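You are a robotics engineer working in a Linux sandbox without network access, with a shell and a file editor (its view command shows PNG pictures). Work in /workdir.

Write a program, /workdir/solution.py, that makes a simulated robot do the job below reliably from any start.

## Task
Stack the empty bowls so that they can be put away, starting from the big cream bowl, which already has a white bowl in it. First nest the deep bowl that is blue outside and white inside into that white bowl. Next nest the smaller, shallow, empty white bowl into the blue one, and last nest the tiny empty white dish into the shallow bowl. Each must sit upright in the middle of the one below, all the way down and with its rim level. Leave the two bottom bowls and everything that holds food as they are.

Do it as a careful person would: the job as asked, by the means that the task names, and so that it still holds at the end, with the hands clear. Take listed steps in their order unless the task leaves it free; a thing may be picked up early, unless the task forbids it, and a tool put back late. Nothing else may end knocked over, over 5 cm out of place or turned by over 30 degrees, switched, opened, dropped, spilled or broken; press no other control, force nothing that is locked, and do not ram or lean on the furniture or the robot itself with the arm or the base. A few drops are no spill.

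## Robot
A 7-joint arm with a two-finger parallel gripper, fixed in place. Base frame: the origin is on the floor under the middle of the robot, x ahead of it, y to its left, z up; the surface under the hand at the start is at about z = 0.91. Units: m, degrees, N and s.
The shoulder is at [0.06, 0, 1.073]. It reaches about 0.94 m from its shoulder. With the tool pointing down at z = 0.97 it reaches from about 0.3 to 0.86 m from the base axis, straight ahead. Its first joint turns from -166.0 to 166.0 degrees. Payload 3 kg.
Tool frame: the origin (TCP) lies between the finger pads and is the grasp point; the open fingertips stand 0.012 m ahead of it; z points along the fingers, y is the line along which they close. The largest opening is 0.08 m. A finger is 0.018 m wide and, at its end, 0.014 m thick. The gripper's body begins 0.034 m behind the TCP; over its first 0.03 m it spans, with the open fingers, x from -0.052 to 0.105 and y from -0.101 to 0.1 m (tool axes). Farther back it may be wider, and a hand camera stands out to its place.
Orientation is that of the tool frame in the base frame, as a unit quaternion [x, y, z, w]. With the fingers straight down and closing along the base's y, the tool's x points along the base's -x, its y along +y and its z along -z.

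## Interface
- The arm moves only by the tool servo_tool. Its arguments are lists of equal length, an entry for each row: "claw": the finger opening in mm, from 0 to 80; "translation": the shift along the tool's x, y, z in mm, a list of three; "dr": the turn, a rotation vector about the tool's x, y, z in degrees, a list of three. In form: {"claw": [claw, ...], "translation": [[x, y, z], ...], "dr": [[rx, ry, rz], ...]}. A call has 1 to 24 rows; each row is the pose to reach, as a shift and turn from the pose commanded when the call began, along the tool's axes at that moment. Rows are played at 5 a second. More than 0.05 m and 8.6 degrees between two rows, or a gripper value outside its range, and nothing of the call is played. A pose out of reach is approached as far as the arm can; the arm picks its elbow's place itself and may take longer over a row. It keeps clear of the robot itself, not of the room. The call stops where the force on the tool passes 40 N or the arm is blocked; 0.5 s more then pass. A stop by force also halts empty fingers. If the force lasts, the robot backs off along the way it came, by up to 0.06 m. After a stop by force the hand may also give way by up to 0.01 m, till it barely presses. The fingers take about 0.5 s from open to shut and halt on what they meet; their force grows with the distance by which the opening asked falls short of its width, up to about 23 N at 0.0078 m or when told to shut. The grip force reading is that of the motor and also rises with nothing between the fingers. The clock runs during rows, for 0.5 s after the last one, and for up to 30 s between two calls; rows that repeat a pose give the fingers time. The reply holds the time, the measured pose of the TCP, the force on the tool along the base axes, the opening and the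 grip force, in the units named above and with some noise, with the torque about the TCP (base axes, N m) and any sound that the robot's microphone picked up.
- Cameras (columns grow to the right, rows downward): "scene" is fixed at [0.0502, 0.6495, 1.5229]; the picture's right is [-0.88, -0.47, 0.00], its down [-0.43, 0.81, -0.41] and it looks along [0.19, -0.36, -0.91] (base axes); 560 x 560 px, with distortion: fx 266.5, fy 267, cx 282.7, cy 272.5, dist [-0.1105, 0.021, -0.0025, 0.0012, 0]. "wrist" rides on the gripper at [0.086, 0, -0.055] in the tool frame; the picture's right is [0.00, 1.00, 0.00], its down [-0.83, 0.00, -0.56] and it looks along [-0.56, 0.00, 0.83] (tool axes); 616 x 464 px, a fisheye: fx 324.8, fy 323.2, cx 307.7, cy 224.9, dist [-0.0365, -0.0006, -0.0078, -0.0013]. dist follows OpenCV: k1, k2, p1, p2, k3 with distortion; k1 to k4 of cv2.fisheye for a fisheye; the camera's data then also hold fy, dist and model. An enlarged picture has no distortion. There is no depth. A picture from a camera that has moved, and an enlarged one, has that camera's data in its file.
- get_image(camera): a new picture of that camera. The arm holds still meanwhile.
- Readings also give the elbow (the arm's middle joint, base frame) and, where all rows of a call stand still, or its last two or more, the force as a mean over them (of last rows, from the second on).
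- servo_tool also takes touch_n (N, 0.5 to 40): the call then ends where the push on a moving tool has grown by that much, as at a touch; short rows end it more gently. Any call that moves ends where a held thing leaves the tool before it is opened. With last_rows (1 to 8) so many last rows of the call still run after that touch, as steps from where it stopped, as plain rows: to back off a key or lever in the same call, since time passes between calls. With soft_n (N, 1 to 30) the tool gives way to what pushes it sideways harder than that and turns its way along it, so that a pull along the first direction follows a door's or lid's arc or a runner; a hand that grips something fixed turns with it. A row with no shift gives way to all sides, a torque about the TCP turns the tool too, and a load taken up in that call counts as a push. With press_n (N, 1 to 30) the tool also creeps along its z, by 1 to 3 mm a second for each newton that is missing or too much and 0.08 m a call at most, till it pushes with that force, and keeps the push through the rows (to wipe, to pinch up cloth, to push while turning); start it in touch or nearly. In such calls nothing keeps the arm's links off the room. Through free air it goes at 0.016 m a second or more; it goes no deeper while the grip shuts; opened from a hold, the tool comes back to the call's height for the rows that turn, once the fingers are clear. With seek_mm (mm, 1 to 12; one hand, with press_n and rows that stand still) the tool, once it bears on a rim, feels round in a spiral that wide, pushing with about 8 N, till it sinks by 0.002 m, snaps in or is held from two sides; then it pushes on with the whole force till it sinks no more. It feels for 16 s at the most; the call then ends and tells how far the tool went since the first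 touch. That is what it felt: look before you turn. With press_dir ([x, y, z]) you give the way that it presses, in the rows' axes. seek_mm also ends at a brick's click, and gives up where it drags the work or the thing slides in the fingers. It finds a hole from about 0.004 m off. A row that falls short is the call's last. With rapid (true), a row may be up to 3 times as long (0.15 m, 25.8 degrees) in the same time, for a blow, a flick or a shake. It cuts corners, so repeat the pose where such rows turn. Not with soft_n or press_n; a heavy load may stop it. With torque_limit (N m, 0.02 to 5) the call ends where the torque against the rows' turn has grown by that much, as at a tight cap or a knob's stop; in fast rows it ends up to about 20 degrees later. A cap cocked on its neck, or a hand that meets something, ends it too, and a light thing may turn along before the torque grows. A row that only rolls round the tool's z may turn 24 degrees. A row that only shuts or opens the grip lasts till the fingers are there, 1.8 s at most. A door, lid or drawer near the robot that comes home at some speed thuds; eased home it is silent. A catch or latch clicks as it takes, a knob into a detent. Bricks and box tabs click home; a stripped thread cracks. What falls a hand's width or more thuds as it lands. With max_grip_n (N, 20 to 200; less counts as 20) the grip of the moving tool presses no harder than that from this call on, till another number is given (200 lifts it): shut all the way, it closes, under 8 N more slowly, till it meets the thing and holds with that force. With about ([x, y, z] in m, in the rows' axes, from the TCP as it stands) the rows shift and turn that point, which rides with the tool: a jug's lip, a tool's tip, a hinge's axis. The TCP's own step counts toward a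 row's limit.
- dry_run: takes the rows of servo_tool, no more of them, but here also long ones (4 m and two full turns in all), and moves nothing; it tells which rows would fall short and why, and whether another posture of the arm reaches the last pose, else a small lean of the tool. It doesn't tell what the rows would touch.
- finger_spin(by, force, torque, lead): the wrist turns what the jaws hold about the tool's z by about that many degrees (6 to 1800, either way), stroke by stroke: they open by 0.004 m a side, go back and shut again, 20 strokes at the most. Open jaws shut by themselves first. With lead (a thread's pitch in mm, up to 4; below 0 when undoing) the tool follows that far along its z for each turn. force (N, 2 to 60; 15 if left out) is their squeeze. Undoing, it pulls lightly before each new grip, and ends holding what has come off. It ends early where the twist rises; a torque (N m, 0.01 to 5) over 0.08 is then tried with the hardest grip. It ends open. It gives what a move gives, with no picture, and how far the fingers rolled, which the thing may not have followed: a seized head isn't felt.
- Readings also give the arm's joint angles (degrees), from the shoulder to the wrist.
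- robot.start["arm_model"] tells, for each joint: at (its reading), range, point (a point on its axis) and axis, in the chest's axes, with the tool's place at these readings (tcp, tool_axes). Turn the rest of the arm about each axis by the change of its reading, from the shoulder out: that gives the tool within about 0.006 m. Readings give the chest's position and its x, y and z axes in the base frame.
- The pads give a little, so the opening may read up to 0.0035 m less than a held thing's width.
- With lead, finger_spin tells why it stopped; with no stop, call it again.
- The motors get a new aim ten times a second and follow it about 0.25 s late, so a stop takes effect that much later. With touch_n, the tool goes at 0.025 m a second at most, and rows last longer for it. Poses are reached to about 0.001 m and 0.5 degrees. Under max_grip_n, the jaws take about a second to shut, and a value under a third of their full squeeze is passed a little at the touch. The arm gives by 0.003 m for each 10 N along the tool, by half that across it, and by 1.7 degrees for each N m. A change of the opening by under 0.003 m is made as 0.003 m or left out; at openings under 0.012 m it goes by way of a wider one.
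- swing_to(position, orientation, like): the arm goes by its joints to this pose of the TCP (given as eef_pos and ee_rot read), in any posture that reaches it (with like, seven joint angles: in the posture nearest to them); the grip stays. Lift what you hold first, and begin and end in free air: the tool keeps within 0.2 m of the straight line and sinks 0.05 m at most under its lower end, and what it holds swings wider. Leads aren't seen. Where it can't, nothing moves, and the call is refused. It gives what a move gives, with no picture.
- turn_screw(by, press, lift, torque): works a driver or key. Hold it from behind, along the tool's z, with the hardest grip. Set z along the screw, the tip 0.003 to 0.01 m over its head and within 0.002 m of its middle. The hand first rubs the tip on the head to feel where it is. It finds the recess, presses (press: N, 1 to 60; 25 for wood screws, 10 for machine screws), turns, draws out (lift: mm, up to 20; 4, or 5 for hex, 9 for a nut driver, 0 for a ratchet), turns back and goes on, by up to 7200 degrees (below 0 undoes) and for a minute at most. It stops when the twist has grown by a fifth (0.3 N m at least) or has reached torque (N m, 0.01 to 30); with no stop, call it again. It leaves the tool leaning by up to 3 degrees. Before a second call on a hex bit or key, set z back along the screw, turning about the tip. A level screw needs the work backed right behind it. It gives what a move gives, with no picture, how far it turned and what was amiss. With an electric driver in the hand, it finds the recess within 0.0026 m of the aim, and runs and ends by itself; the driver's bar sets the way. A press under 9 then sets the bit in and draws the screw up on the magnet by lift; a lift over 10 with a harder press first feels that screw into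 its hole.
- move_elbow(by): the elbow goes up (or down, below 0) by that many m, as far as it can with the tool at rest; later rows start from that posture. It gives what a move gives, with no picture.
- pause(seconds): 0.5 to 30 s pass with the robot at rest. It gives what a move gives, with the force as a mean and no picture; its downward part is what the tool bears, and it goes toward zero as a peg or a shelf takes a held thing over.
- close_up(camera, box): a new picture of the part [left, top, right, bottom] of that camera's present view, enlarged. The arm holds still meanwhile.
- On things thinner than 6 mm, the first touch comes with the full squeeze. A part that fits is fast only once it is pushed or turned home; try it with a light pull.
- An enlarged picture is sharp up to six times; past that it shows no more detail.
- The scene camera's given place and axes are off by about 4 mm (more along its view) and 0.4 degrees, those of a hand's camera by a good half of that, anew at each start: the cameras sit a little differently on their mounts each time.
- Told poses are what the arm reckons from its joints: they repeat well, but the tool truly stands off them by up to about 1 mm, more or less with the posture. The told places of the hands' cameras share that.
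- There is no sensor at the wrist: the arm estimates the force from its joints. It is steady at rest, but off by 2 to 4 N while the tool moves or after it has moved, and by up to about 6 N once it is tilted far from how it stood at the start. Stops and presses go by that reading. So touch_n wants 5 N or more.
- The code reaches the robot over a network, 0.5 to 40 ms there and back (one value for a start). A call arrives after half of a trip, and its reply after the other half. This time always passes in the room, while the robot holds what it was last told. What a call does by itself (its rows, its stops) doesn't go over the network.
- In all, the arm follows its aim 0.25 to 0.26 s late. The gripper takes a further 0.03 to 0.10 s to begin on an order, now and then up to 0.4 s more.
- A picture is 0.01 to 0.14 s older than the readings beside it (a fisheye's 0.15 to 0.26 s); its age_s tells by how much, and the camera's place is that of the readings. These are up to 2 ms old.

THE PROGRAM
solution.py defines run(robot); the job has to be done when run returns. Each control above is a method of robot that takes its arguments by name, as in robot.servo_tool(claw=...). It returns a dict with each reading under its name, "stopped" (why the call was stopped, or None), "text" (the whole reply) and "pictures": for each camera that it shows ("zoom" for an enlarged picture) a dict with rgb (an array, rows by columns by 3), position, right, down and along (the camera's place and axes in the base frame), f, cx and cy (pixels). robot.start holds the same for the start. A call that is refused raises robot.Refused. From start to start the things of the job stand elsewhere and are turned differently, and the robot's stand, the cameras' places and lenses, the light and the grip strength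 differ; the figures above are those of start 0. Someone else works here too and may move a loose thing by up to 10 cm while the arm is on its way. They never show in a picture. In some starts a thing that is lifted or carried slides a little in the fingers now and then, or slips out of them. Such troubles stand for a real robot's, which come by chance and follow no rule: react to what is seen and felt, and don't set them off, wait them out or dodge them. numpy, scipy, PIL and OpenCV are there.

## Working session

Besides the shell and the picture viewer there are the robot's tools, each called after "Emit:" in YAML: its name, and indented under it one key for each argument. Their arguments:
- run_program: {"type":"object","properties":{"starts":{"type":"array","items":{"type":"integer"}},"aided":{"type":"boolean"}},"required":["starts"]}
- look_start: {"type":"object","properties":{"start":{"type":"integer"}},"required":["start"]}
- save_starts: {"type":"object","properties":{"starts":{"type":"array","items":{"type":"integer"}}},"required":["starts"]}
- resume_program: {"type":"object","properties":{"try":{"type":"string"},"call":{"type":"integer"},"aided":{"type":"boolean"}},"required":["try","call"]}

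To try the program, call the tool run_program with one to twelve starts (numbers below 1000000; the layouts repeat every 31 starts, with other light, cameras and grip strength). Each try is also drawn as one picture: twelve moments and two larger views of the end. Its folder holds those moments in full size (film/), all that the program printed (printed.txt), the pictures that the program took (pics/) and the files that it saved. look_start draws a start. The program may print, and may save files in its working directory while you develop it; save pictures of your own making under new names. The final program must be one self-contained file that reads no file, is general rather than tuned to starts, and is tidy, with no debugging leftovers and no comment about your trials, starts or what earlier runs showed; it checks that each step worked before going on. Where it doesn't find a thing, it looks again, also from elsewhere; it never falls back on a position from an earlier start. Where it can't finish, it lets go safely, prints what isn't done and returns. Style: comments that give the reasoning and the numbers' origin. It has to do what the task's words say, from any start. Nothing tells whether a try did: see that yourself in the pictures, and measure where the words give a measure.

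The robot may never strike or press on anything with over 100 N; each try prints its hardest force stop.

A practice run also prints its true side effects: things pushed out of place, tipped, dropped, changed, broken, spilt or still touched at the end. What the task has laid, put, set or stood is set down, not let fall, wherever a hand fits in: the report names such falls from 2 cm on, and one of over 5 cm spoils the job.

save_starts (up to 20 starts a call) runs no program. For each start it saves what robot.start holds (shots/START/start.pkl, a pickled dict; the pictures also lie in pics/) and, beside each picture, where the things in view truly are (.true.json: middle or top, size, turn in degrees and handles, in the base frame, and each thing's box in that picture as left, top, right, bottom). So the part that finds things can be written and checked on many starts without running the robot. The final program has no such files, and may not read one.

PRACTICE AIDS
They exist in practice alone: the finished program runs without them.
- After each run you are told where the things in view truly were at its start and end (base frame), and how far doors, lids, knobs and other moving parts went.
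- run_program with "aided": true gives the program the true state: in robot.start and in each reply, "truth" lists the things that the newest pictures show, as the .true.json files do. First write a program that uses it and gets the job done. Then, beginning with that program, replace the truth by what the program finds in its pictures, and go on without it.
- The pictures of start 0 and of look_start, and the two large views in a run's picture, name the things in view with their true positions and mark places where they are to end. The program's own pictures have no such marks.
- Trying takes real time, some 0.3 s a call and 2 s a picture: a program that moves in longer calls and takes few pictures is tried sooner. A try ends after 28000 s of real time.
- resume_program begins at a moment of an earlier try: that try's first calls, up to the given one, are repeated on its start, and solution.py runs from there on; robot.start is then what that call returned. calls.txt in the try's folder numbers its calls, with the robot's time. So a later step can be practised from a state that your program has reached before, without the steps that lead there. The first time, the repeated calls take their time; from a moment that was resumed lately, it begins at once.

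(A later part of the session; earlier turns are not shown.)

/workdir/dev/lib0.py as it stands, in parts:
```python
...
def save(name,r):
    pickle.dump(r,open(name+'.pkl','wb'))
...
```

```bash
cd /workdir && cat solution.py
```

```text
"""Nest the blue bowl, the shallow bowl and the tiny dish into the white bowl in the cream one.

Each bowl is found by its rim, a circle of known size, in the wrist camera's pictures. It is
looked at again as the hand comes down, gripped, carried to the stack and set down by feel. Its
seat is then measured from three sides, and it is set anew unless it sits level in the middle.

Lengths are in m, angles in degrees and finger openings in mm. A pose is a place p and a rotation
matrix R. Sizes of bowls are measured from pictures; those of the robot are from its description.
"""
from collections import Counter, namedtuple
from itertools import product

import cv2
import numpy as np
from scipy.ndimage import gaussian_filter1d
from scipy.optimize import least_squares
from scipy.spatial.transform import Rotation as Rot

# ---------------------------------------------------------------------------------- the arm

SHOULDER = np.array([0.06, 0.0])
UP = np.array([0.0, 0.0, 1.0])
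FINGERS_DOWN = Rot.from_matrix(np.diag([-1.0, 1.0, -1.0]))


def bearing(p):
    return np.degrees(np.arctan2(p[1] - SHOULDER[1], p[0] - SHOULDER[0]))


def reach(p):
    return np.linalg.norm(p[:2] - SHOULDER)


def polar(angle, radius, z):
    """The place at this bearing and reach from the shoulder."""
    a = np.radians(angle)
    return np.array([SHOULDER[0] + radius * np.cos(a), SHOULDER[1] + radius * np.sin(a), z])


def attitude(yaw, roll=0.0, pitch=0.0):
    """Fingers down, turned about the vertical and then leant about the tool's x and y."""
    lean = Rot.from_rotvec([roll, pitch, 0.0], degrees=True)
    return (Rot.from_euler("z", yaw, degrees=True) * FINGERS_DOWN * lean).as_matrix()


def angles(p, R):
    """Inverse of attitude(). The last joint's range is centred on a yaw 45 degrees past the
    bearing; counting from there keeps a blend of two yaws away from the joint's stops."""
    q = (FINGERS_DOWN.inv() * Rot.from_matrix(R)).as_quat()
    middle = bearing(p) + 45.0
    yaw = middle + (-2 * np.degrees(np.arctan2(q[2], q[3])) - middle + 180) % 360 - 180
    return np.array([yaw, *Rot.from_matrix(attitude(yaw).T @ R).as_rotvec(degrees=True)[:2]])


def waypoint(p, R):
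    return np.array([bearing(p), reach(p), p[2], *angles(p, R)])


def arc(w0, w1):
    """The path round the shoulder between two waypoints, as a function of the part gone."""
    def pose_at(f):
        w = w0 + f * (w1 - w0)
        return polar(*w[:3]), attitude(*w[3:])
    return pose_at


class Arm:
    """Moves to poses in the base frame, and keeps the newest reading."""

    def __init__(self, robot):
        self.robot, self.reading, self.claw = robot, robot.start, 80.0

    @property
    def p(self):
        return np.array(self.reading["eef_pos"], float)

    @property
    def R(self):
        return Rot.from_quat(self.reading["ee_rot"]).as_matrix()

    @property
    def width(self):
        return 1000 * self.reading["grip_width"]

    def rows(self, poses):
        p0, R0 = self.p, self.R
        return dict(claw=[self.claw] * len(poses),
                    translation=[(1000 * R0.T @ (p - p0)).tolist() for p, _ in poses],
                    dr=[Rot.from_matrix(R0.T @ R).as_rotvec(degrees=True).tolist() for _, R in poses])

    def can_follow(self, poses):
        return "fall short" not in self.robot.dry_run(**self.rows(poses))["text"]

    def follow(self, pose_at, step=0.04, **guard):
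        """Play a path, easing in and out; False if the arm was stopped or fell short. No row is
        over `step` or 7.5 degrees (0.05 m and 8.6 are allowed); easing peaks at 1.5 times the mean."""
        coarse = [pose_at(f) for f in np.linspace(0, 1, 11)]
        rows = 10 * max(max(np.linalg.norm(p1 - p0) / step, np.degrees(Rot.from_matrix(R0.T @ R1).magnitude()) / 7.5)
                        for (p0, R0), (p1, R1) in zip(coarse, coarse[1:]))
        t = np.linspace(0, 1, int(np.ceil(1.5 * rows)) + 2)[1:]
        poses = [pose_at(f) for f in t * t * (3 - 2 * t)] + [coarse[-1]]
        for part in np.array_split(np.arange(len(poses)), (len(poses) + 23) // 24):
            self.reading = self.robot.servo_tool(**self.rows([poses[i] for i in part]), **guard)
            if self.reading["stopped"] or "out of reach" in self.reading["text"]:
                return False
        return True

    def move(self, p, R=None, **how):
        """Go along a straight line."""
        p0, p1 = self.p, np.asarray(p, float)
        a0, a1 = angles(p0, self.R), angles(p1, self.R if R is None else R)
        return self.follow(lambda f: (p0 + f * (p1 - p0), attitude(*(a0 + f * (a1 - a0)))), **how)

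    def take(self, route):
        """Follow arcs through these waypoints, if a dry run finds no fault with them."""
        route = np.array([waypoint(self.p, self.R), *route], float)
        legs = [arc(*ends) for ends in zip(route, route[1:])]
        n = 24 // len(legs)
        return (self.can_follow([leg(f) for leg in legs for f in np.arange(1, n + 1) / n])
                and all(self.follow(leg) for leg in legs))

    def swing(self, p, R):
        """Go through free air by the joints. Asking for the upright posture, with the elbow over
        the line to the hand, keeps the elbow from wandering sideways over many turns of the wrist."""
        upright = [bearing(p), 200 * (reach(p) - 0.52), 0, 100, 0, 90, bearing(p) - angles(p, R)[0]]
        try:
            self.reading = self.robot.swing_to(position=p.tolist(), like=upright,
                                               orientation=Rot.from_matrix(R).as_quat().tolist())
        except self.robot.Refused:
            return self.take([waypoint(p, R)])
        return not self.reading["stopped"]

    def grip(self, claw, step=80.0):
        """Set the opening, by at most `step` mm a row. Spread fingers build up their force over the
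        first 8 mm that they are asked past a wall, so the steps begin beyond that and ease it off."""
        first = min(self.claw, self.width + 10)
        n = int(np.clip(np.ceil(abs(claw - first) / step), 1, 24))
        self.claw = float(claw)
        self.reading = self.robot.servo_tool(claw=np.linspace(first, claw, n + 1)[1:].tolist(),
                                             translation=[[0, 0, 0]] * n, dr=[[0, 0, 0]] * n)

    def leave_start(self):
        """Bring the hand out over the counter. A mast 1.63 m high stands at a bearing of about 135
        degrees. A forearm that begins behind it has to draw back, reach up and pass over its top."""
        b = min(bearing(self.p), 70.0)
        for back, far, high in product((175, 160), (0.55, 0.6, 0.5), (1.8, 1.86)):
            if self.swing(polar(b, 0.5, 1.25), attitude(b)):
                return True
            if self.take([[140, far, min(self.p[2] + 0.02, 1.32), 0, 0, 0], [back, 0.5, 1.32, back - 70, 0, 0],
                          [back, 0.45, 1.55, back - 20, 0, -45], [back, 0.33, high, back, 0, -90],
                          [b, 0.33, high, b, 0, -90], [b, 0.5, 1.5, b, 0, -45], [b, 0.5, 1.25, b, 0, 0]]):
                return True
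        return False


# ------------------------------------------------------------------------------- seeing rims

COUNTER = 0.91
# radius: of the rim's bright line; height and nested: of that line over the counter, with the bowl
# on the counter and in the stack; mix: weights of log red, green and blue that fall most at the
# rim's outer edge (white to blue for the blue bowl, warm to neutral for the cream one).
Bowl = namedtuple("Bowl", "name radius height nested mix")
GREY = (0.3, 0.35, 0.35)
CREAM = Bowl("cream bowl", 0.1235, 0.100, 0.100, (2.0, 0.0, -2.0))
WHITE = Bowl("white bowl", 0.0744, 0.067, 0.075, GREY)
BLUE = Bowl("blue bowl", 0.0730, 0.068, 0.101, (1.3, 0.2, -0.5))
SHALLOW = Bowl("shallow bowl", 0.0605, 0.0395, 0.0805, GREY)
DISH = Bowl("tiny dish", 0.0397, 0.0235, 0.0705, GREY)
Rim = namedtuple("Rim", "centre axis")
# How far a fit may expect a rim to be off in height (m) and tilt (rad): a bowl that stands on its
# foot, the same through a camera that is not yet calibrated, and a bowl that may lie askew.
STANDING, ROUGH, LOOSE = (0.002, 0.003), (0.004, 0.01), (0.02, 0.3)


def level(spot, height):
    return Rim(np.array([spot[0], spot[1], COUNTER + height]), UP)


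def apart(a, b):
    """Distance as seen from above."""
    return np.linalg.norm((a - b)[..., :2], axis=-1)


def tipping(axis):
    """The least rotation that takes the vertical to this axis."""
    return Rot.from_quat([-axis[1], axis[0], 0, 1 + axis[2]]).as_matrix()


def spokes(axis, n):
    """n unit vectors evenly round an axis."""
    a = np.linspace(0, 2 * np.pi, n, endpoint=False)
    return np.column_stack([np.cos(a), np.sin(a), 0 * a]) @ tipping(axis).T


def square(half, step):
    """A level grid of points round the origin."""
    ticks = step * np.arange(-round(half / step), round(half / step) + 1)
    x, y = np.meshgrid(ticks, ticks)
    return np.stack([x, y, 0 * x], -1)


def shell(bowl, rim):
    """Points on a bowl's outside, with some 5 mm to spare."""
    depths = np.linspace(0, 1, 6)[:, None, None]
    radii = (bowl.radius + 0.005) * np.sqrt(1 - 0.7 * depths ** 2)
    sunk = depths * (bowl.height + 0.008) - 0.004
    return (rim.centre + spokes(rim.axis, 60) * radii - rim.axis * sunk).reshape(-1, 3)


class View:
    """A wrist picture, with the hand and its load masked out. Colours are kept as logarithms, so
    that an edge's strength depends on neither the light nor the colour cast. `mount`, shared by
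    all views, is the shift and turn by which the camera sits off its told pose."""

    def __init__(self, picture, mount, p, R, width, load=None):
        self.lens, self.mount = picture, mount
        axes = np.column_stack([picture[k] for k in ("right", "down", "along")])
        self.told = np.array(picture["position"], float), Rot.from_matrix(axes).as_matrix()
        self.colour = np.log(cv2.GaussianBlur(picture["rgb"].astype(np.float32), (0, 0), 0.7) + 12)
        self.clear = np.zeros(self.colour.shape[:2], np.uint8)
        self.clear[3:-3, 3:-3] = 1

        def outline(points):
            return self.project(points)[0].astype(np.int32)
        # The body's lower face and the two tapering fingers, in the tool frame, a little oversize.
        body = [[0.024, y, -0.034] for y in np.linspace(-0.2, 0.2, 41)] + [[-0.1, y, -0.034] for y in (0.3, 0, -0.3)]
        fingers = [[[x * half, side * (width / 2000 + y), z] for x in (-1, 1)
                    for half, thick, z in ((0.011, 0.016, 0.014), (0.014, 0.031, -0.04)) for y in (-0.003, thick)]
                   for side in (-1, 1)]
        cv2.fillPoly(self.clear, [outline(p + np.array(body) @ R.T)], 0)
        for solid in list(p + np.array(fingers) @ R.T) + ([] if load is None else [load]):
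            cv2.fillConvexPoly(self.clear, cv2.convexHull(outline(solid)), 0)
        # The pale counter makes up most of a picture's brighter half, and so tells what white is.
        some = self.colour[self.clear > 0][::7]
        self.white = np.median(some[some[:, 1] >= np.median(some[:, 1])], axis=0)

    def grain(self, point):
        """A pixel's size at this point; from close by, the lip's roundness is the limit instead."""
        return max(np.linalg.norm(point - self.told[0]) / self.lens["f"], 0.0007)

    def pose(self):
        origin, axes = self.told
        return origin + axes @ self.mount[:3], axes @ Rot.from_rotvec(self.mount[3:]).as_matrix()

    def project(self, points):
        """Pixels by OpenCV's fisheye model, and which points lie within the lens's field."""
        origin, axes = self.pose()
        x, y, z = np.moveaxis(((points - origin) @ axes).astype(np.float32), -1, 0)
        r = np.hypot(x, y) + 1e-9
        off_axis = np.arctan2(r, z)
        s = off_axis * np.polyval([*self.lens["dist"][::-1], 1], np.minimum(off_axis, 1.3) ** 2) / r
        pixels = np.stack([self.lens["f"] * x * s + self.lens["cx"], self.lens["fy"] * y * s + self.lens["cy"]], -1)
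        return pixels.astype(np.float32), off_axis < 1.02

    def sample(self, points):
        """The colours at a grid of points, and which of them are in sight."""
        pixels, ahead = self.project(points)
        seen = ahead & (cv2.remap(self.clear, pixels, None, cv2.INTER_NEAREST) > 0)
        return cv2.remap(self.colour, pixels, None, cv2.INTER_LINEAR), seen


def falls(view, bowl, rim, offsets):
    """Points along spokes across a supposed rim, at offsets a quarter pixel apart, and by how much
    the picture darkens outwards there, per pixel."""
    points = rim.centre + spokes(rim.axis, 120)[:, None] * (bowl.radius + offsets)[:, None]
    colour, seen = view.sample(points)
    smooth = gaussian_filter1d(colour @ bowl.mix, 0.8, axis=0, mode="wrap")
    seen = seen.all(1)
    return points[seen], -4 * gaussian_filter1d(smooth, 2, axis=1, order=1)[seen]


def edge_rays(view, bowl, rim, window):
    """Rays, in the camera's axes, to each spoke's best edge within `window` of the supposed rim.
    A fall of under 1.2 % a pixel is taken for the camera's grain."""
    grain = view.grain(rim.centre)
    window = max(window, 2 * grain)
    offsets = np.arange(-2 * grain - window, 2 * grain + window, grain / 4)
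    points, fall = falls(view, bowl, rim, offsets)
    peak = (fall >= np.roll(fall, 1, 1)) & (fall > np.roll(fall, -1, 1)) & (np.abs(offsets) <= window)
    merit = peak * fall * np.exp(-0.5 * (offsets / window) ** 2)
    good = np.flatnonzero(merit.max(1) > 0.012)
    origin, axes = view.pose()
    return (points[good, merit[good].argmax(1)] - origin) @ axes


def misses(view, rays, bowl, rim):
    """By how many pixels the rays pass the rim."""
    origin, axes = view.pose()
    rays = rays @ axes.T
    hits = origin + rays * ((rim.centre - origin) @ rim.axis / (rays @ rim.axis))[:, None] - rim.centre
    r = np.linalg.norm(hits, axis=1)
    slant = np.einsum("ij,ij->i", rays, hits) / r / (rays @ rim.axis)
    return (r - bowl.radius) / np.hypot(1, slant) / view.grain(rim.centre)


def support(views, bowl, rim):
    """The share of the rim whose edge outdoes all others within 5 pixels. With edges at random it
    is about 0.25, on a real rim 0.55 or more. An arc of under 135 degrees counts for less."""
    scores, px = [], np.arange(-5, 5.1, 0.25)
    for view in views:
        fall = falls(view, bowl, rim, px * view.grain(rim.centre))[1].clip(0)
        on, off = fall[:, np.abs(px) <= 0.75].max(1), fall[:, np.abs(px) >= 2].max(1)
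        scores += list(on ** 2 / (on ** 2 + off ** 2 + 0.015 ** 2))
    return np.sum(scores) / max(len(scores), 45 * len(views))


def fit_rim(views, bowl, guess, doubt=STANDING, calibrate=False):
    """Fit the rim to the edges in ever narrower windows; gives the rim and its support. With
    `calibrate` the camera's mount is fitted too, within its stated error of 2.5 mm and 0.25 degrees."""
    sigma = np.array([0.02, 0.02, doubt[0], doubt[1], doubt[1]] + calibrate * ([0.0025] * 3 + [0.0045] * 3))
    x = np.zeros(len(sigma))
< truncated lines 312-531 >
...ast_seen[bowl]] if bowl in self.last_seen else []
        for sweep in ([None] if self.overview else []) + SWEEPS:
            if sweep:
                self.sweep(*sweep)
            tried = []
            for _ in range(3):
                spots = spots or [s for s in self.leads(bowl) if all(apart(s, t) > 0.04 for t in tried)][:1]
                if not spots:
                    break
                tried.append(spots.pop())
                rim = inspect(bowl, tried[-1])
                if rim:
                    return rim
        raise GiveUp(f"the {bowl.name} is nowhere to be seen with its open side up")

    def inspect_base(self, bowl, spot):
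        """Measure the white bowl in the cream one. Its rim stands level at a known height, so views
        of it from all round and from close by calibrate the camera as well."""
        views = self.fan(spot)
        for rim, score in sightings(views, bowl, [level(spot, bowl.nested)], 0.12, ROUGH)[:2]:
            if score > 0.45 and fit_rim(views, CREAM, level(rim.centre, CREAM.height), ROUGH)[1] > 0.3:
                around = self.ring(rim.centre)
                self.arm.move([*self.arm.p[:2], COUNTER + 0.19])
                around.append(self.snap())
                rim, score = fit_rim(around, bowl, level(rim.centre, bowl.nested), (0.0003, 0.002), calibrate=True)
                if score > 0.6:
                    points = raised_points(views, rim.centre)
                    self.clutter[bowl] = points[apart(points, rim.centre) > CREAM.radius + 0.02]
                    return rim
                self.mount[:] = 0
        self.overview.append(views[-1])
        return None

    def find(self, views, bowl, spot):
        """The bowl's rim within 0.12 m of a place (someone may have moved it by 0.1), or None. It is
        sought upright first, then tipped and raised; with so many more guesses, the bar is higher."""
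        def possible(rim):  # no lower than it can stand; this tells the white bowl from the blue one
            return rim.centre[2] > COUNTER + (bowl.nested if self.in_stack(rim.centre) else bowl.height) - 0.008
        nested = self.in_stack(spot)
        upright = level(spot, bowl.nested if nested else bowl.height)
        askew = [Rim(upright.centre + dz * UP, np.cos(tip) * UP + np.sin(tip) * side)
                 for tip, n in ((0, 1), (np.radians(18), 6), (np.radians(36), 12))
                 for side in spokes(UP, n) for dz in np.arange(-0.012, 0.05, 0.012)]
        for planes, doubt, bar in (([upright], LOOSE if nested else STANDING, 0.46), (askew, LOOSE, 0.5)):
            for rim, score in sightings(views, bowl, planes, 0.12, doubt, possible)[:1]:
                if score > bar and min(support([view], bowl, rim) for view in views) > 0.3:
                    return level(rim.centre, bowl.height) if doubt is STANDING else rim
        return None

    def inspect(self, bowl, spot):
        """Measure a bowl at about this place, and what stands round it; None if it isn't there."""
        nested = self.in_stack(spot)
        views = self.ring(self.stack[WHITE].centre) if nested else self.fan(spot)
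        rim = self.find(views, bowl, spot)
        if nested:
            self.recheck(views)
        if not rim:
            self.overview.append(views[-1])
        elif not self.in_stack(rim.centre):
            # The cream bowl is too plain for stereo, so its known shape is added, as densely.
            points = raised_points(views, rim.centre)
            cream = shell(CREAM, level(self.stack[WHITE].centre, CREAM.height)).repeat(4, 0)
            self.clutter[bowl] = np.r_[points[apart(points, rim.centre) > bowl.radius + 0.015], cream]
        elif nested:
            self.clutter[bowl] = self.clutter[WHITE]
        else:
            return self.inspect(bowl, rim.centre)
        return rim

    def misfit(self, bowl, rim):
        """How badly a bowl sits; 1 is 5 mm off the middle, 4 mm too high, or a rim that rises 3.5 mm
        to one side. Each is about three times what the views can tell."""
        return max(apart(rim.centre, self.stack[BELOW[bowl]].centre) / 0.005,
                   (rim.centre[2] - COUNTER - bowl.nested) / 0.004,
                   bowl.radius * np.hypot(*rim.axis[:2]) / 0.0035)

    def recheck(self, views):
        """A seated bowl that has since been knocked is to be done again, and so are those in it."""
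        knocked = False
        for bowl in ORDER:
            if bowl in self.stack:
                rim = self.find(views, bowl, self.stack[bowl].centre)
                knocked = knocked or bool(rim and self.misfit(bowl, rim) > 2)
                if knocked:
                    del self.stack[bowl]
                elif rim:
                    self.stack[bowl] = rim

    def stack_shift(self, bowl):
        """How far the stack has been moved, as seen past the held bowl; None if it isn't seen."""
        view, top = self.snap(), WHITE if bowl is BLUE else BLUE
        known = self.stack[top]
        seen, score = fit_rim([view], top, known)
        if score > 0.45 and apart(seen.centre, known.centre) < 0.004:
            return np.zeros(3)
        for seen, score in sightings([view], top, [known], 0.12)[:1]:
            if score > 0.55:
                return (seen.centre - known.centre) * [1, 1, 0]
        return None

    # Handling.

    def choose_yaw(self, bowl, rim, points, liked, pitch=0.0, shunned=()):
        """The reachable yaw that best keeps the hand off its neighbours; else the one nearest to
        `liked`, which counts from the bearing. The last joint allows -110 to 200 from there.
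        A hit costs some 50 or more, and so does a shunned yaw; the longest turn costs only 16."""
        turns = np.arange(-110, 201, 10.0)
        yaws = bearing(rim.centre) + turns
        costs = [crowding(points, *grasp_pose(bowl, rim, yaw, pitch)) for yaw in yaws] + ((turns - liked) / 50) ** 2
        for yaw in shunned:
            costs += 50 * (np.abs((yaws - yaw + 180) % 360 - 180) < 25)
        for yaw in yaws[np.argsort(costs)]:
            p, R = grasp_pose(bowl, rim, yaw, pitch)
            way = arc(waypoint(self.arm.p, self.arm.R), waypoint(np.array([*p[:2], carry_z(bowl)]), R))
            if self.arm.can_follow([way(f) for f in np.arange(1, 7) / 6] + [(p, R)]):
                return yaw
        raise GiveUp(f"the hand can't reach the place for the {bowl.name}")

    def held_rim(self):
        return Rim(self.arm.p + self.arm.R @ self.load.rim.centre, self.arm.R @ self.load.rim.axis)

    def notice_slip(self):
        """The load is gone if the robot says so, or if the fingers have run to their stop."""
        arm = self.arm
        if self.load and ("left the tool" in (arm.reading["stopped"] or "") or abs(arm.width - arm.claw) < 1.0):
            self.last_seen[self.load.bowl] = self.held_rim().centre
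            self.load = None

    def carry(self, p, R, step):
        """Move with the load; False if it slipped out or the way was blocked."""
        arrived = self.arm.move(p, R, step=step)
        self.notice_slip()
        return arrived and bool(self.load)

    def feel_to(self, p, R, slack):
        """Creep on till a touch; True if that ends within `slack` of p. 5 N, the least that the arm
        can feel, is also reached by noise, so a stop counts only if another push gets no farther."""
        arm, load = self.arm, self.load
        for _ in range(6):
            before = arm.p
            arm.move(p, R, step=0.005, touch_n=5)
            self.notice_slip()
            if np.linalg.norm(arm.p - p) < slack:
                return True
            if np.linalg.norm(arm.p - before) < 0.002 or self.load is not load:
                break
        return False

    def let_go(self, bowl):
        """Spread fingers are wedged in their bowl, and flick it aside unless they come off slowly."""
        arm = self.arm
        arm.grip(GRIPS[bowl].leave, step=80.0 if bowl is BLUE else 2.0)
        self.load = None
        arm.move(arm.p - 0.05 * arm.R[:, 2], step=0.012)

    def pick(self, bowl, rim, pitch=0.0):
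        """Grip the bowl; False if it has been moved, the hand is held up or the grip misses."""
        arm, grip = self.arm, GRIPS[bowl]
        self.last_seen[bowl] = rim.centre
        # Where a pick has failed, something unseen may be in the way, so other yaws are tried.
        failed = [yaw for b, spot, yaw in self.failed_picks if b is bowl and apart(spot, rim.centre) < 0.02]
        if len(failed) >= 5:
            raise GiveUp(f"the {bowl.name} can't be gripped as it lies")
        yaw = self.choose_yaw(bowl, rim, self.clutter[bowl], 30 if bowl is BLUE else 0, pitch, failed)
        p, R = grasp_pose(bowl, rim, yaw, pitch)
        arm.swing(polar(bearing(p), min(reach(p), 0.6), CLEAR_Z), R)
        arm.claw = float(grip.enter)
        hover = p - 0.11 * R[:, 2]
        arm.move(hover, R)
        # Look from there and again with the tips 25 mm over the rim. A close view is about as good
        # as the estimate so far, so the two are averaged.
        for ahead in (grip.depth + 0.025, 0.0):
            seen, score = fit_rim([self.snap()], bowl, rim)
            if score < 0.35 or np.linalg.norm(seen.centre - rim.centre) > 0.005:
                break
            rim = Rim(rim.centre + (seen.centre - rim.centre) * [0.5, 0.5, 0], rim.axis)
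            p, R = grasp_pose(bowl, rim, yaw, pitch)
            arm.move(p + R[:, 2] * ((arm.p - p) @ R[:, 2]), R)
            if not self.feel_to(p - ahead * R[:, 2], R, 0.003):
                break
        else:
            arm.grip(grip.hold)
            if grip.widths[0] < arm.width < grip.widths[1]:
                self.load = Load(bowl, Rim(R.T @ (rim.centre - p), R.T @ rim.axis), (p, R))
                return True
            self.let_go(bowl)
        self.failed_picks.append((bowl, rim.centre, yaw))
        arm.move(hover, R, step=0.02)
        return False

    def lift(self):
        """Straight up to the carrying height, slowly till the bowl is free."""
        arm, z = self.arm, carry_z(self.load.bowl)
        return arm.p[2] > z - 0.005 or (self.carry(arm.p + 0.025 * UP, arm.R, 0.012)
                                        and self.carry([*arm.p[:2], max(z, arm.p[2])], arm.R, 0.025))

    def set_down(self, p, R, slack):
        """Lower the load to this pose of the hand, and let go once it is felt to stand, unless that
        is over `slack` too high. The aim lies 5 mm deeper, which the arm's give takes up."""
        arm, bowl = self.arm, self.load.bowl
        self.last_seen[bowl] = p + R @ self.load.rim.centre
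        if self.carry(p + 0.035 * UP, R, 0.015):
            self.feel_to(p - 0.005 * UP, R, 0.009)
        if self.load and arm.p[2] < p[2] + slack:
            if bowl is not BLUE:
                arm.move(arm.p + 0.0015 * UP, R)  # 5 N of push is 1.5 mm of give
            self.let_go(bowl)

    def place(self):
        """Carry the load over the stack, check that the stack is still there, and set it in."""
        arm, (bowl, held, (p, R)) = self.arm, self.load
        if not self.lift():
            return

        def seat():
            return level(self.stack[BELOW[bowl]].centre, bowl.nested)
        yaw = self.choose_yaw(bowl, seat(), self.clutter[WHITE], np.clip(angles(p, R)[0] - bearing(p), 0, 90))
        R = attitude(yaw, GRIPS[bowl].roll)
        R = tipping(R @ held.axis).T @ R  # levels the bowl
        # Places beside and above, from which to look if the load hides a stack that has been moved.
        asides = [attitude(yaw) @ [x, y, -0.07] for x, y in ((0.1, 0), (0, 0.1), (0, -0.1), (-0.1, 0))]
        aside = np.zeros(3)
        for _ in range(8):
            p = seat().centre - R @ held.centre
            if not self.carry(np.array([*p[:2], carry_z(bowl)]) + aside, R, 0.03):
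                return
            shift = self.stack_shift(bowl)
            if shift is None:
                if not asides:
                    return
                aside = asides.pop(0)
            elif shift.any() or aside.any():
                self.stack = {b: Rim(rim.centre + shift, rim.axis) for b, rim in self.stack.items()}
                aside = np.zeros(3)
            else:
                # A bowl that has slid in the fingers lands early, but by less than the grip's depth.
                self.times_set[bowl] += 1
                self.set_down(p, R, GRIPS[bowl].depth)
                return

    def draw_clear(self, bowl, rim):
        """Move the dish a little away from the cream bowl. Leant by 20 degrees the hand fits there,
        with its camera still 2 cm over the counter; but so held, the dish can't go into the stack."""
        away = (rim.centre - self.stack[WHITE].centre) * [1, 1, 0]
        if self.pick(bowl, rim, pitch=-20):
            p, R = self.load.home
            self.load = self.load._replace(home=(p + away * ((HAND_ROOM + 0.01) / np.linalg.norm(away) - 1), R))

    def put_back(self):
        """Set a bowl that is still in the hand down at its home, or as near as the arm gets."""
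        if self.load:
            self.lift()
        if self.load:
            p, R = self.load.home
            self.carry([*p[:2], carry_z(self.load.bowl)], R, 0.03)
            if self.load:
                self.set_down(np.array([*self.arm.p[:2], p[2]]), self.arm.R, np.inf)

    # The plan.

    def left(self):
        return [bowl for bowl in ORDER if bowl not in self.stack]

    def work(self):
        """Each round looks at the next bowl, and either finds it seated or sets it into the stack.
        So a bowl that was moved, missed, dropped or badly set is simply met again in the next one."""
        if not self.arm.leave_start():
            raise GiveUp("the arm found no way to the counter")
        self.stack[WHITE] = self.search(WHITE, self.inspect_base)
        for _ in range(24):  # two rounds a bowl if all goes well
            bowl = self.left()[0]
            rim = self.search(bowl, self.inspect)
            if self.left()[0] is not bowl:
                continue
            # A small misfit that outlasts new settings is the views' own error, and is let pass.
            if self.misfit(bowl, rim) < np.clip(0.75 + 0.25 * self.times_set[bowl], 1.0, 1.5):
                self.stack[bowl] = rim
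                if not self.left():
                    return
            elif bowl is DISH and CREAM.radius < apart(rim.centre, self.stack[WHITE].centre) < HAND_ROOM:
                self.draw_clear(bowl, rim)
            elif self.pick(bowl, rim):
                self.place()
            self.put_back()
        raise GiveUp(f"the {self.left()[0].name} could not be set level in the middle")


def run(robot):
    job = Job(robot)
    try:
        job.work()
        print("Done: all three bowls are nested.")
    except (GiveUp, robot.Refused) as why:
        print(f"Not done: {', '.join(bowl.name for bowl in job.left())} not nested, because {why}.")
    finally:
        job.put_back()
        job.rise()
```

```bash
cd /workdir && cat dev/pattern.py; for d in runs/041_start5038 runs/041_start5040 runs/041_start5041; do echo "== $d"; cut -c1-170 $d/calls.txt | head -70; ls $d/pics | tr '\n' ' '; done
```

```text
import glob,sys
ab={'swing_to':'W','pause':'','get_image':'I','servo_tool':'s','dry_run':'D'}
for d in sorted(glob.glob(f'/workdir/runs/{sys.argv[1]}_start*')):
    L=[l.split() for l in open(d+'/calls.txt')]
    print(d[-4:],''.join(ab[l[3]] for l in L).replace('WIWIWI','V').split('sIss',1)[1])
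== runs/041_start5038
1 1.8 s swing_to
2 3.6 s swing_to
3 4.6 s pause
4 4.7 s get_image
5 6.2 s swing_to
6 7.2 s pause
7 7.2 s get_image
8 9.0 s swing_to
9 10.0 s pause
10 10.0 s get_image
11 12.3 s swing_to
12 13.4 s pause
13 13.4 s get_image
14 15.1 s swing_to
15 16.1 s pause
16 16.1 s get_image
17 20.9 s swing_to
18 21.9 s pause
19 21.9 s get_image
20 23.8 s swing_to
21 24.8 s pause
22 24.8 s get_image
23 26.0 s swing_to
24 27.0 s pause
25 27.1 s get_image
26 29.5 s swing_to
27 30.5 s pause
28 30.5 s get_image
29 34.2 s swing_to
30 35.2 s pause
31 35.2 s get_image
32 38.7 s swing_to
33 39.7 s pause
34 39.7 s get_image
35 41.6 s servo_tool
36 42.6 s pause
37 42.7 s get_image
38 45.5 s servo_tool
39 47.4 s servo_tool
40 52.5 s swing_to
41 53.5 s pause
42 53.5 s get_image
43 54.8 s swing_to
44 55.8 s pause
45 55.8 s get_image
46 57.6 s swing_to
47 58.7 s pause
48 58.7 s get_image
49 59.5 s dry_run
50 61.2 s swing_to
51 63.4 s servo_tool
52 64.5 s pause
53 64.5 s get_image
54 65.6 s servo_tool
55 70.5 s servo_tool
56 71.5 s pause
57 71.6 s get_image
58 72.7 s servo_tool
59 76.4 s servo_tool
60 78.5 s servo_tool
61 80.2 s servo_tool
62 82.5 s servo_tool
63 82.5 s dry_run
64 86.7 s servo_tool
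65 87.7 s pause
66 87.7 s get_image
67 89.8 s servo_tool
68 93.0 s servo_tool
69 93.9 s servo_tool
70 96.3 s servo_tool
000_scene.json 000_scene.png 000_wrist.json 000_wrist.png 004_wrist.json 004_wrist.png 008_wrist.json 008_wrist.png 011_wrist.json 011_wrist.png 015_wrist.json 015_wrist.png 018_wrist.json 018_wrist.png 022_wrist.json 022_wrist.png 025_wrist.json 025_wrist.png 029_wrist.json 029_wrist.png 032_wrist.json 032_wrist.png 036_wrist.json 036_wrist.png 040_wrist.json 040_wrist.png 043_wrist.json 043_wrist.png 050_wrist.json 050_wrist.png 053_wrist.json 053_wrist.png 057_wrist.json 057_wrist.png 063_wrist.json 063_wrist.png 068_wrist.json 068_wrist.png 080_wrist.json 080_wrist.png 092_wrist.json 092_wrist.png 096_wrist.json 096_wrist.png 099_wrist.json 099_wrist.png 103_wrist.json 103_wrist.png 106_wrist.json 106_wrist.png 110_wrist.json 110_wrist.png 116_wrist.json 116_wrist.png 121_wrist.json 121_wrist.png 129_wrist.json 129_wrist.png 132_wrist.json 132_wrist.png 135_wrist.json 135_wrist.png 141_wrist.json 141_wrist.png 145_wrist.json 145_wrist.png 157_wrist.json 157_wrist.png 169_wrist.json 169_wrist.png 173_wrist.json 173_wrist.png 176_wrist.json 176_wrist.png 180_wrist.json 180_wrist.png 183_wrist.json 183_wrist.png 186_wrist.json 186_wrist.png 192_wrist.json 192_wrist.png 197_wrist.json 197_wrist.png 208_wrist.json 208_wrist.png 220_wrist.json 220_wrist.png 224_wrist.json 224_wrist.png 227_wrist.json 227_wrist.png == runs/041_start5040
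1 2.7 s swing_to
2 4.6 s swing_to
3 5.6 s pause
4 5.6 s get_image
5 7.9 s swing_to
6 8.9 s pause
7 8.9 s get_image
8 10.6 s swing_to
9 11.6 s pause
10 11.6 s get_image
11 14.0 s swing_to
12 15.0 s pause
13 15.0 s get_image
14 16.6 s swing_to
15 17.6 s pause
16 17.6 s get_image
17 21.8 s swing_to
18 22.8 s pause
19 22.8 s get_image
20 24.0 s swing_to
21 25.1 s pause
22 25.1 s get_image
23 26.3 s swing_to
24 27.3 s pause
25 27.3 s get_image
26 29.7 s swing_to
27 30.7 s pause
28 30.7 s get_image
29 34.4 s swing_to
30 35.4 s pause
31 35.4 s get_image
32 38.8 s swing_to
33 39.8 s pause
34 39.8 s get_image
35 41.7 s servo_tool
36 42.8 s pause
37 42.8 s get_image
38 45.0 s servo_tool
39 46.9 s servo_tool
40 52.0 s swing_to
41 53.0 s pause
42 53.0 s get_image
43 54.1 s swing_to
44 55.1 s pause
45 55.1 s get_image
46 57.0 s swing_to
47 58.0 s pause
48 58.0 s get_image
49 58.7 s dry_run
50 61.7 s swing_to
51 63.9 s servo_tool
52 64.8 s pause
53 64.9 s get_image
54 66.0 s servo_tool
55 70.9 s servo_tool
56 71.9 s pause
57 71.9 s get_image
58 73.1 s servo_tool
59 76.8 s servo_tool
60 77.8 s servo_tool
61 79.6 s servo_tool
62 81.9 s servo_tool
63 81.9 s dry_run
64 85.8 s servo_tool
65 86.8 s pause
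66 86.8 s get_image
67 89.0 s servo_tool
68 92.2 s servo_tool
69 93.1 s servo_tool
70 95.4 s servo_tool
000_scene.json 000_scene.png 000_wrist.json 000_wrist.png 005_wrist.json 005_wrist.png 008_wrist.json 008_wrist.png 012_wrist.json 012_wrist.png 015_wrist.json 015_wrist.png 019_wrist.json 019_wrist.png 023_wrist.json 023_wrist.png 026_wrist.json 026_wrist.png 030_wrist.json 030_wrist.png 033_wrist.json 033_wrist.png 037_wrist.json 037_wrist.png 041_wrist.json 041_wrist.png 044_wrist.json 044_wrist.png 051_wrist.json 051_wrist.png 054_wrist.json 054_wrist.png 058_wrist.json 058_wrist.png 064_wrist.json 064_wrist.png 069_wrist.json 069_wrist.png 080_wrist.json 080_wrist.png 093_wrist.json 093_wrist.png 097_wrist.json 097_wrist.png 100_wrist.json 100_wrist.png 104_wrist.json 104_wrist.png 107_wrist.json 107_wrist.png 110_wrist.json 110_wrist.png 116_wrist.json 116_wrist.png 121_wrist.json 121_wrist.png 132_wrist.json 132_wrist.png 145_wrist.json 145_wrist.png 148_wrist.json 148_wrist.png 151_wrist.json 151_wrist.png 155_wrist.json 155_wrist.png 158_wrist.json 158_wrist.png 161_wrist.json 161_wrist.png 167_wrist.json 167_wrist.png 172_wrist.json 172_wrist.png 180_wrist.json 180_wrist.png 183_wrist.json 183_wrist.png 187_wrist.json 187_wrist.png 192_wrist.json 192_wrist.png 198_wrist.json 198_wrist.png 208_wrist.json 208_wrist.png 221_wrist.json 221_wrist.png 224_wrist.json 224_wrist.png 228_wrist.json 228_wrist.png == runs/041_start5041
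1 1.5 s swing_to
2 3.7 s swing_to
3 4.7 s pause
4 4.7 s get_image
5 7.0 s swing_to
6 8.0 s pause
7 8.0 s get_image
8 9.7 s swing_to
9 10.7 s pause
10 10.7 s get_image
11 13.1 s swing_to
12 14.1 s pause
13 14.1 s get_image
14 16.4 s swing_to
15 17.4 s pause
16 17.4 s get_image
17 21.4 s swing_to
18 22.4 s pause
19 22.4 s get_image
20 23.6 s swing_to
21 24.6 s pause
22 24.6 s get_image
23 25.7 s swing_to
24 26.7 s pause
25 26.7 s get_image
26 29.1 s swing_to
27 30.1 s pause
28 30.1 s get_image
29 33.6 s swing_to
30 34.6 s pause
31 34.6 s get_image
32 38.1 s swing_to
33 39.1 s pause
34 39.1 s get_image
35 41.0 s servo_tool
36 42.0 s pause
37 42.0 s get_image
38 44.7 s servo_tool
39 46.6 s servo_tool
40 51.7 s swing_to
41 52.7 s pause
42 52.7 s get_image
43 53.9 s swing_to
44 54.9 s pause
45 54.9 s get_image
46 55.9 s swing_to
47 56.9 s pause
48 56.9 s get_image
49 57.7 s dry_run
50 59.8 s swing_to
51 61.9 s servo_tool
52 62.9 s pause
53 62.9 s get_image
54 64.0 s servo_tool
55 69.0 s servo_tool
56 70.0 s pause
57 70.0 s get_image
58 71.1 s servo_tool
59 74.8 s servo_tool
60 75.7 s servo_tool
61 77.5 s servo_tool
62 79.8 s servo_tool
63 79.8 s dry_run
64 84.1 s servo_tool
65 85.1 s pause
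66 85.1 s get_image
67 87.2 s servo_tool
68 90.4 s servo_tool
69 91.3 s servo_tool
70 93.6 s servo_tool
000_scene.json 000_scene.png 000_wrist.json 000_wrist.png 004_wrist.json 004_wrist.png 008_wrist.json 008_wrist.png 011_wrist.json 011_wrist.png 015_wrist.json 015_wrist.png 018_wrist.json 018_wrist.png 022_wrist.json 022_wrist.png 025_wrist.json 025_wrist.png 029_wrist.json 029_wrist.png 032_wrist.json 032_wrist.png 036_wrist.json 036_wrist.png 040_wrist.json 040_wrist.png 043_wrist.json 043_wrist.png 050_wrist.json 050_wrist.png 053_wrist.json 053_wrist.png 057_wrist.json 057_wrist.png 063_wrist.json 063_wrist.png 068_wrist.json 068_wrist.png 079_wrist.json 079_wrist.png 091_wrist.json 091_wrist.png 095_wrist.json 095_wrist.png 099_wrist.json 099_wrist.png 103_wrist.json 103_wrist.png 106_wrist.json 106_wrist.png 109_wrist.json 109_wrist.png 115_wrist.json 115_wrist.png 120_wrist.json 120_wrist.png 128_wrist.json 128_wrist.png 131_wrist.json 131_wrist.png 135_wrist.json 135_wrist.png 140_wrist.json 140_wrist.png 145_wrist.json 145_wrist.png 156_wrist.json 156_wrist.png 168_wrist.json 168_wrist.png 172_wrist.json 172_wrist.png 175_wrist.json 175_wrist.png 179_wrist.json 179_wrist.png 182_wrist.json 182_wrist.png 185_wrist.json 185_wrist.png 191_wrist.json 191_wrist.png 196_wrist.json 196_wrist.png 208_wrist.json 208_wrist.png 220_wrist.json 220_wrist.png 223_wrist.json 223_wrist.png 227_wrist.json 227_wrist.png 
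```

View /workdir/runs/041_start5038/film.png

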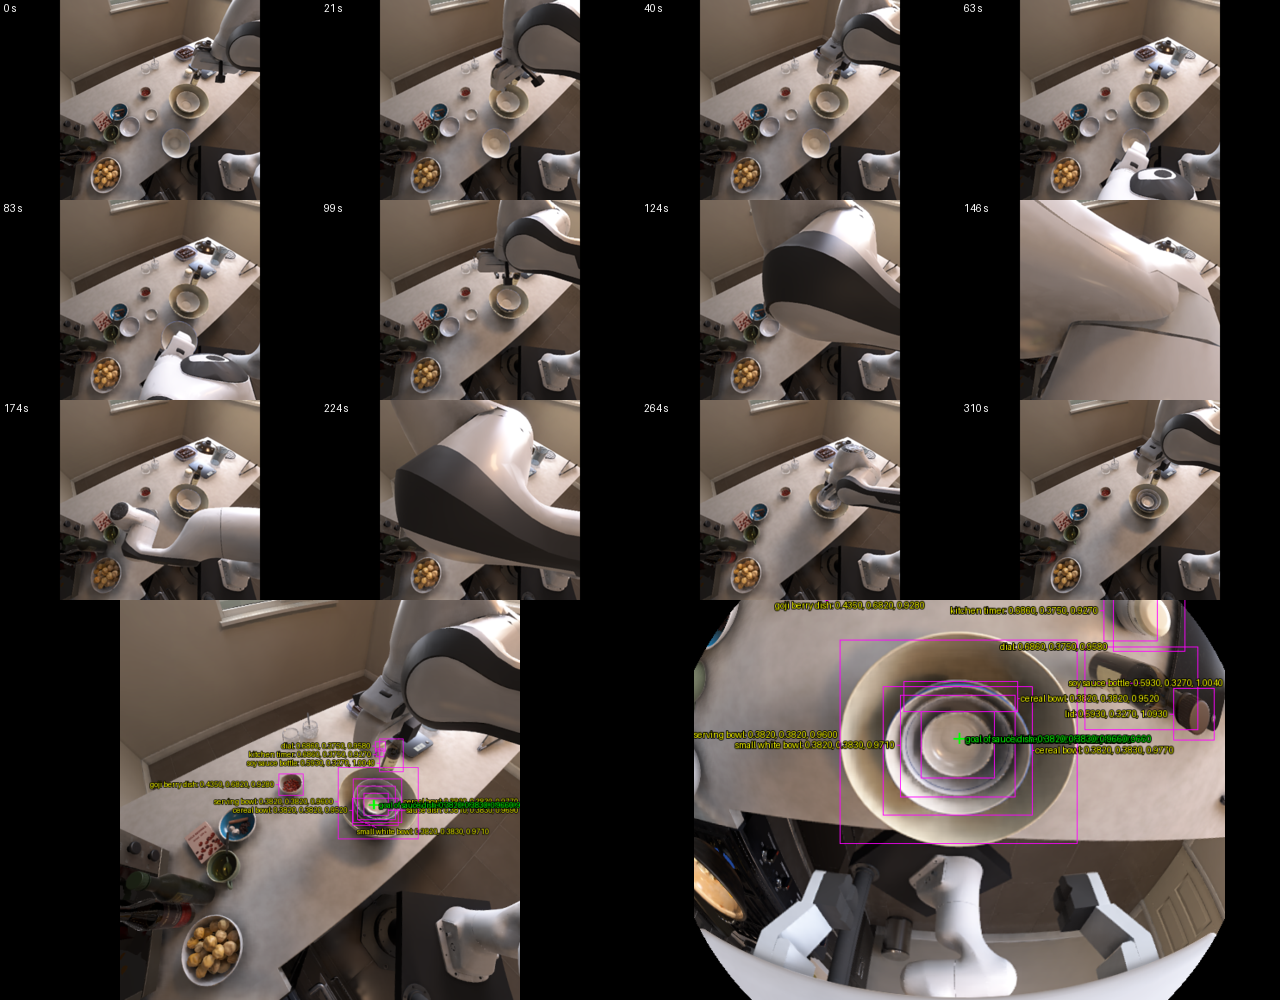

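```bash
cd /workdir && sed -n 425,535p solution.py; for s in 5038 5041; do echo == $s; sed -n 100,135p runs/041_start$s/calls.txt | tr '\n' ';'; echo; done; echo == 5040; sed -n 150,185p runs/041_start5040/calls.txt | tr '\n' ';'
```

```text
# offset: of the grip from the bowl's axis; depth: of the tips under the rim; enter, hold, leave:
# openings; widths: what the opening reads on a good hold (a 3 mm wall, or the bore less two fingers).
Grip = namedtuple("Grip", "offset roll depth enter hold leave widths")
GRIPS = {BLUE: Grip(0.0735, 18, 0.019, 30, 0, 16, (1.5, 14)),
         SHALLOW: Grip(0.0, 0, 0.0185, 55, 80, 55, (65, 78.5)),
         DISH: Grip(0.0, 0, 0.0095, 22, 80, 22, (29, 48))}
# A held bowl: its rim in the tool frame, and the hand's pose in which to put it back down.
Load = namedtuple("Load", "bowl rim home")


class GiveUp(Exception):
    """The job can't be finished; says why."""


def grasp_pose(bowl, rim, yaw, pitch):
    grip, T = GRIPS[bowl], tipping(rim.axis)
    R = T @ attitude(yaw, grip.roll, pitch)
    return rim.centre + T @ attitude(yaw)[:, 1] * grip.offset + R[:, 2] * (grip.depth - TIPS), R


def carry_z(bowl):
    """The TCP's height at which the bowl's foot passes 25 mm over the stack."""
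    return COUNTER + BLUE.nested + 0.025 + bowl.height - GRIPS[bowl].depth + TIPS


def crowding(points, p, R):
    """How many points the hand would hit; those within a finger's width or so count in part."""
    local = ((points - p) @ R)[:, None]
    gap = np.linalg.norm(local - np.clip(local, HAND_BOXES[:, 0], HAND_BOXES[:, 1]), axis=-1).min(1)
    return np.exp(-gap / 0.012).sum()


class Job:
    def __init__(self, robot):
        self.robot, self.arm = robot, Arm(robot)
        self.mount = np.zeros(6)    # see View
        self.overview = []          # views of the whole counter
        self.clutter = {}           # points on the things round each bowl
        self.last_seen = {}         # where to look first for a bowl
        self.stack = {}             # the rims of the white bowl and of those found seated in it
        self.failed_picks = []      # the bowl, the place and the yaw of each
        self.times_set = Counter()
        self.load = None

    # Looking.

    def snap(self):
        """A picture is up to 0.26 s older than its readings, so the arm first has to come to rest."""
        self.arm.reading = self.robot.pause(seconds=0.5)
        picture = self.robot.get_image(camera="wrist")["pictures"]["wrist"]
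        load = shell(self.load.bowl, self.held_rim()) if self.load else None
        return View(picture, self.mount, self.arm.p, self.arm.R, self.arm.width, load)

    def rise(self):
        """Go up to the clear height, drawing in to what the arm reaches up there."""
        arm, p = self.arm, self.arm.p
        if p[2] < CLEAR_Z - 0.02:
            arm.move(polar(bearing(p), min(reach(p), 0.74), max(p[2], COUNTER + 0.17)))
            arm.move(polar(bearing(p), min(reach(p), 0.60), CLEAR_Z), attitude(angles(p, arm.R)[0]))

    def look_from(self, p, R):
        self.rise()
        if self.arm.claw < 80:
            self.arm.grip(80)  # open fingers hide the least
        self.arm.swing(p, R)
        return self.snap()

    def sweep(self, first, radius, z, pitch):
        bearings = first - 30.0 * np.arange(5)
        self.overview = [self.look_from(polar(b, radius, z), attitude(b, 0, pitch)) for b in bearings]

    def fan(self, spot):
        """Three views side by side, 7 cm apart and 0.38 m up, which suits stereo."""
        b, r = bearing(spot), np.clip(reach(spot) - 0.1, 0.35, 0.48)
        R = attitude(b, 0, np.clip(30 - np.degrees(np.arctan2(reach(spot) - r, 0.34)), -5, 10))
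        left, middle, right = (self.look_from(polar(b, r + out, COUNTER + 0.38) + side * R[:, 1] - R @ CAMERA, R)
                               for out, side in ((0.02, 0.07), (-0.04, 0.0), (0.02, -0.07)))
        return [middle, left, right]

    def ring(self, spot):
        """Three views from all round, in which the errors that each makes in the tilt cancel."""
        turns = [-60, 60, 180]
        if angles(self.arm.p, self.arm.R)[0] - bearing(self.arm.p) > 60:
            turns.reverse()
        poses = [attitude(bearing(spot) + turn) for turn in turns]
        return [self.look_from(np.array([*spot[:2], CLEAR_Z]) + 0.04 * R[:, 0], R) for R in poses]

    def in_stack(self, spot):
        return bool(self.stack) and apart(spot, self.stack[WHITE].centre) < CREAM.radius

    def leads(self, bowl):
        """Where the overview seems to show the bowl; places on which views agree come first."""
        found = []
        for view in self.overview:
            origin, axes = view.pose()
            plane = level(origin + 0.4 * axes[:, 2], bowl.nested if bowl is WHITE else bowl.height)
            for rim, score in sightings([view], bowl, [plane], 0.4, ROUGH, lambda rim: not self.in_stack(rim.centre)):
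                if bowl is WHITE:  # only the cream rim round it tells it from the blue bowl, and is fainter
                    score = min(score, 0.15 + fit_rim([view], CREAM, level(rim.centre, CREAM.height), ROUGH)[1])
                if score > 0.45 and reach(rim.centre) < 0.86:
                    found.append((rim.centre, score - 0.4))
        return sorted((spot for spot, _ in found),
                      key=lambda spot: -sum(weight for other, weight in found if apart(spot, other) < 0.02))

    def search(self, bowl, inspect):
        """Inspect the bowl's last place and then the leads, with new overviews while none holds."""
        spots = [self.last_seen[bowl]] if bowl in self.last_seen else []
        for sweep in ([None] if self.overview else []) + SWEEPS:
            if sweep:
                self.sweep(*sweep)
            tried = []
== 5038
100 137.9 s get_image;101 139.8 s servo_tool;102 140.9 s servo_tool;103 143.2 s servo_tool;104 144.1 s servo_tool;105 146.0 s swing_to;106 147.0 s pause;107 147.0 s get_image;108 148.1 s swing_to;109 149.1 s pause;110 149.2 s get_image;111 150.3 s swing_to;112 151.3 s pause;113 151.3 s get_image;114 152.2 s dry_run;115 153.2 s swing_to;116 155.5 s servo_tool;117 156.5 s pause;118 156.5 s get_image;119 157.7 s servo_tool;120 162.6 s servo_tool;121 163.6 s pause;122 163.6 s get_image;123 164.8 s servo_tool;124 168.5 s servo_tool;125 174.0 s servo_tool;126 175.7 s servo_tool;127 178.0 s servo_tool;128 178.0 s dry_run;129 182.5 s servo_tool;130 183.6 s pause;131 183.6 s get_image;132 185.5 s servo_tool;133 188.7 s servo_tool;134 189.8 s servo_tool;135 198.4 s servo_tool;
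== 5041
100 133.2 s get_image;101 135.1 s servo_tool;102 136.4 s servo_tool;103 138.6 s servo_tool;104 139.5 s servo_tool;105 141.0 s swing_to;106 142.0 s pause;107 142.0 s get_image;108 143.3 s swing_to;109 144.3 s pause;110 144.3 s get_image;111 146.2 s swing_to;112 147.2 s pause;113 147.2 s get_image;114 148.2 s dry_run;115 149.3 s swing_to;116 151.5 s servo_tool;117 152.5 s pause;118 152.5 s get_image;119 154.4 s servo_tool;120 159.3 s servo_tool;121 160.3 s pause;122 160.3 s get_image;123 161.4 s servo_tool;124 164.9 s servo_tool;125 170.5 s servo_tool;126 172.2 s servo_tool;127 174.5 s servo_tool;128 174.5 s dry_run;129 179.0 s servo_tool;130 180.0 s pause;131 180.0 s get_image;132 182.2 s servo_tool;133 185.2 s servo_tool;134 186.3 s servo_tool;135 194.4 s servo_tool;
== 5040
150 227.3 s swing_to;151 228.3 s pause;152 228.3 s get_image;153 229.5 s swing_to;154 230.5 s pause;155 230.5 s get_image;156 231.8 s swing_to;157 232.8 s pause;158 232.8 s get_image;159 233.5 s dry_run;160 236.9 s swing_to;161 239.3 s servo_tool;162 240.3 s pause;163 240.3 s get_image;164 241.4 s servo_tool;165 244.5 s servo_tool;166 247.5 s servo_tool;167 248.5 s pause;168 248.5 s get_image;169 249.6 s servo_tool;170 252.7 s servo_tool;171 258.2 s servo_tool;172 260.0 s servo_tool;173 262.4 s servo_tool;174 262.5 s dry_run;175 267.4 s servo_tool;176 268.4 s pause;177 268.4 s get_image;178 270.3 s servo_tool;179 273.3 s servo_tool;180 274.4 s servo_tool;181 293.1 s servo_tool;182 295.5 s servo_tool;183 296.8 s servo_tool;184 298.7 s servo_tool;185 299.8 s servo_tool;
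```

```bash
cd /workdir && python - <<'E'
from PIL import Image, ImageDraw
rows=[('5038',['110','116','121','135','141','145']),('5040',['161','167','172','187','192','198']),('5041',['109','115','120','135','140','145'])]
W,H=308,232
im=Image.new('RGB',(W*6,H*3))
d=ImageDraw.Draw(im)
for r,(s,ns) in enumerate(rows):
    for c,n in enumerate(ns):
        im.paste(Image.open(f'runs/041_start{s}/pics/{n}_wrist.png').convert('RGB').resize((W,H)),(c*W,r*H))
        d.text((c*W+4,r*H+4),f'{s} {n}',fill=(255,255,0))
im.save('/tmp/retries_041.png')
E
```

```text
(no output)
```

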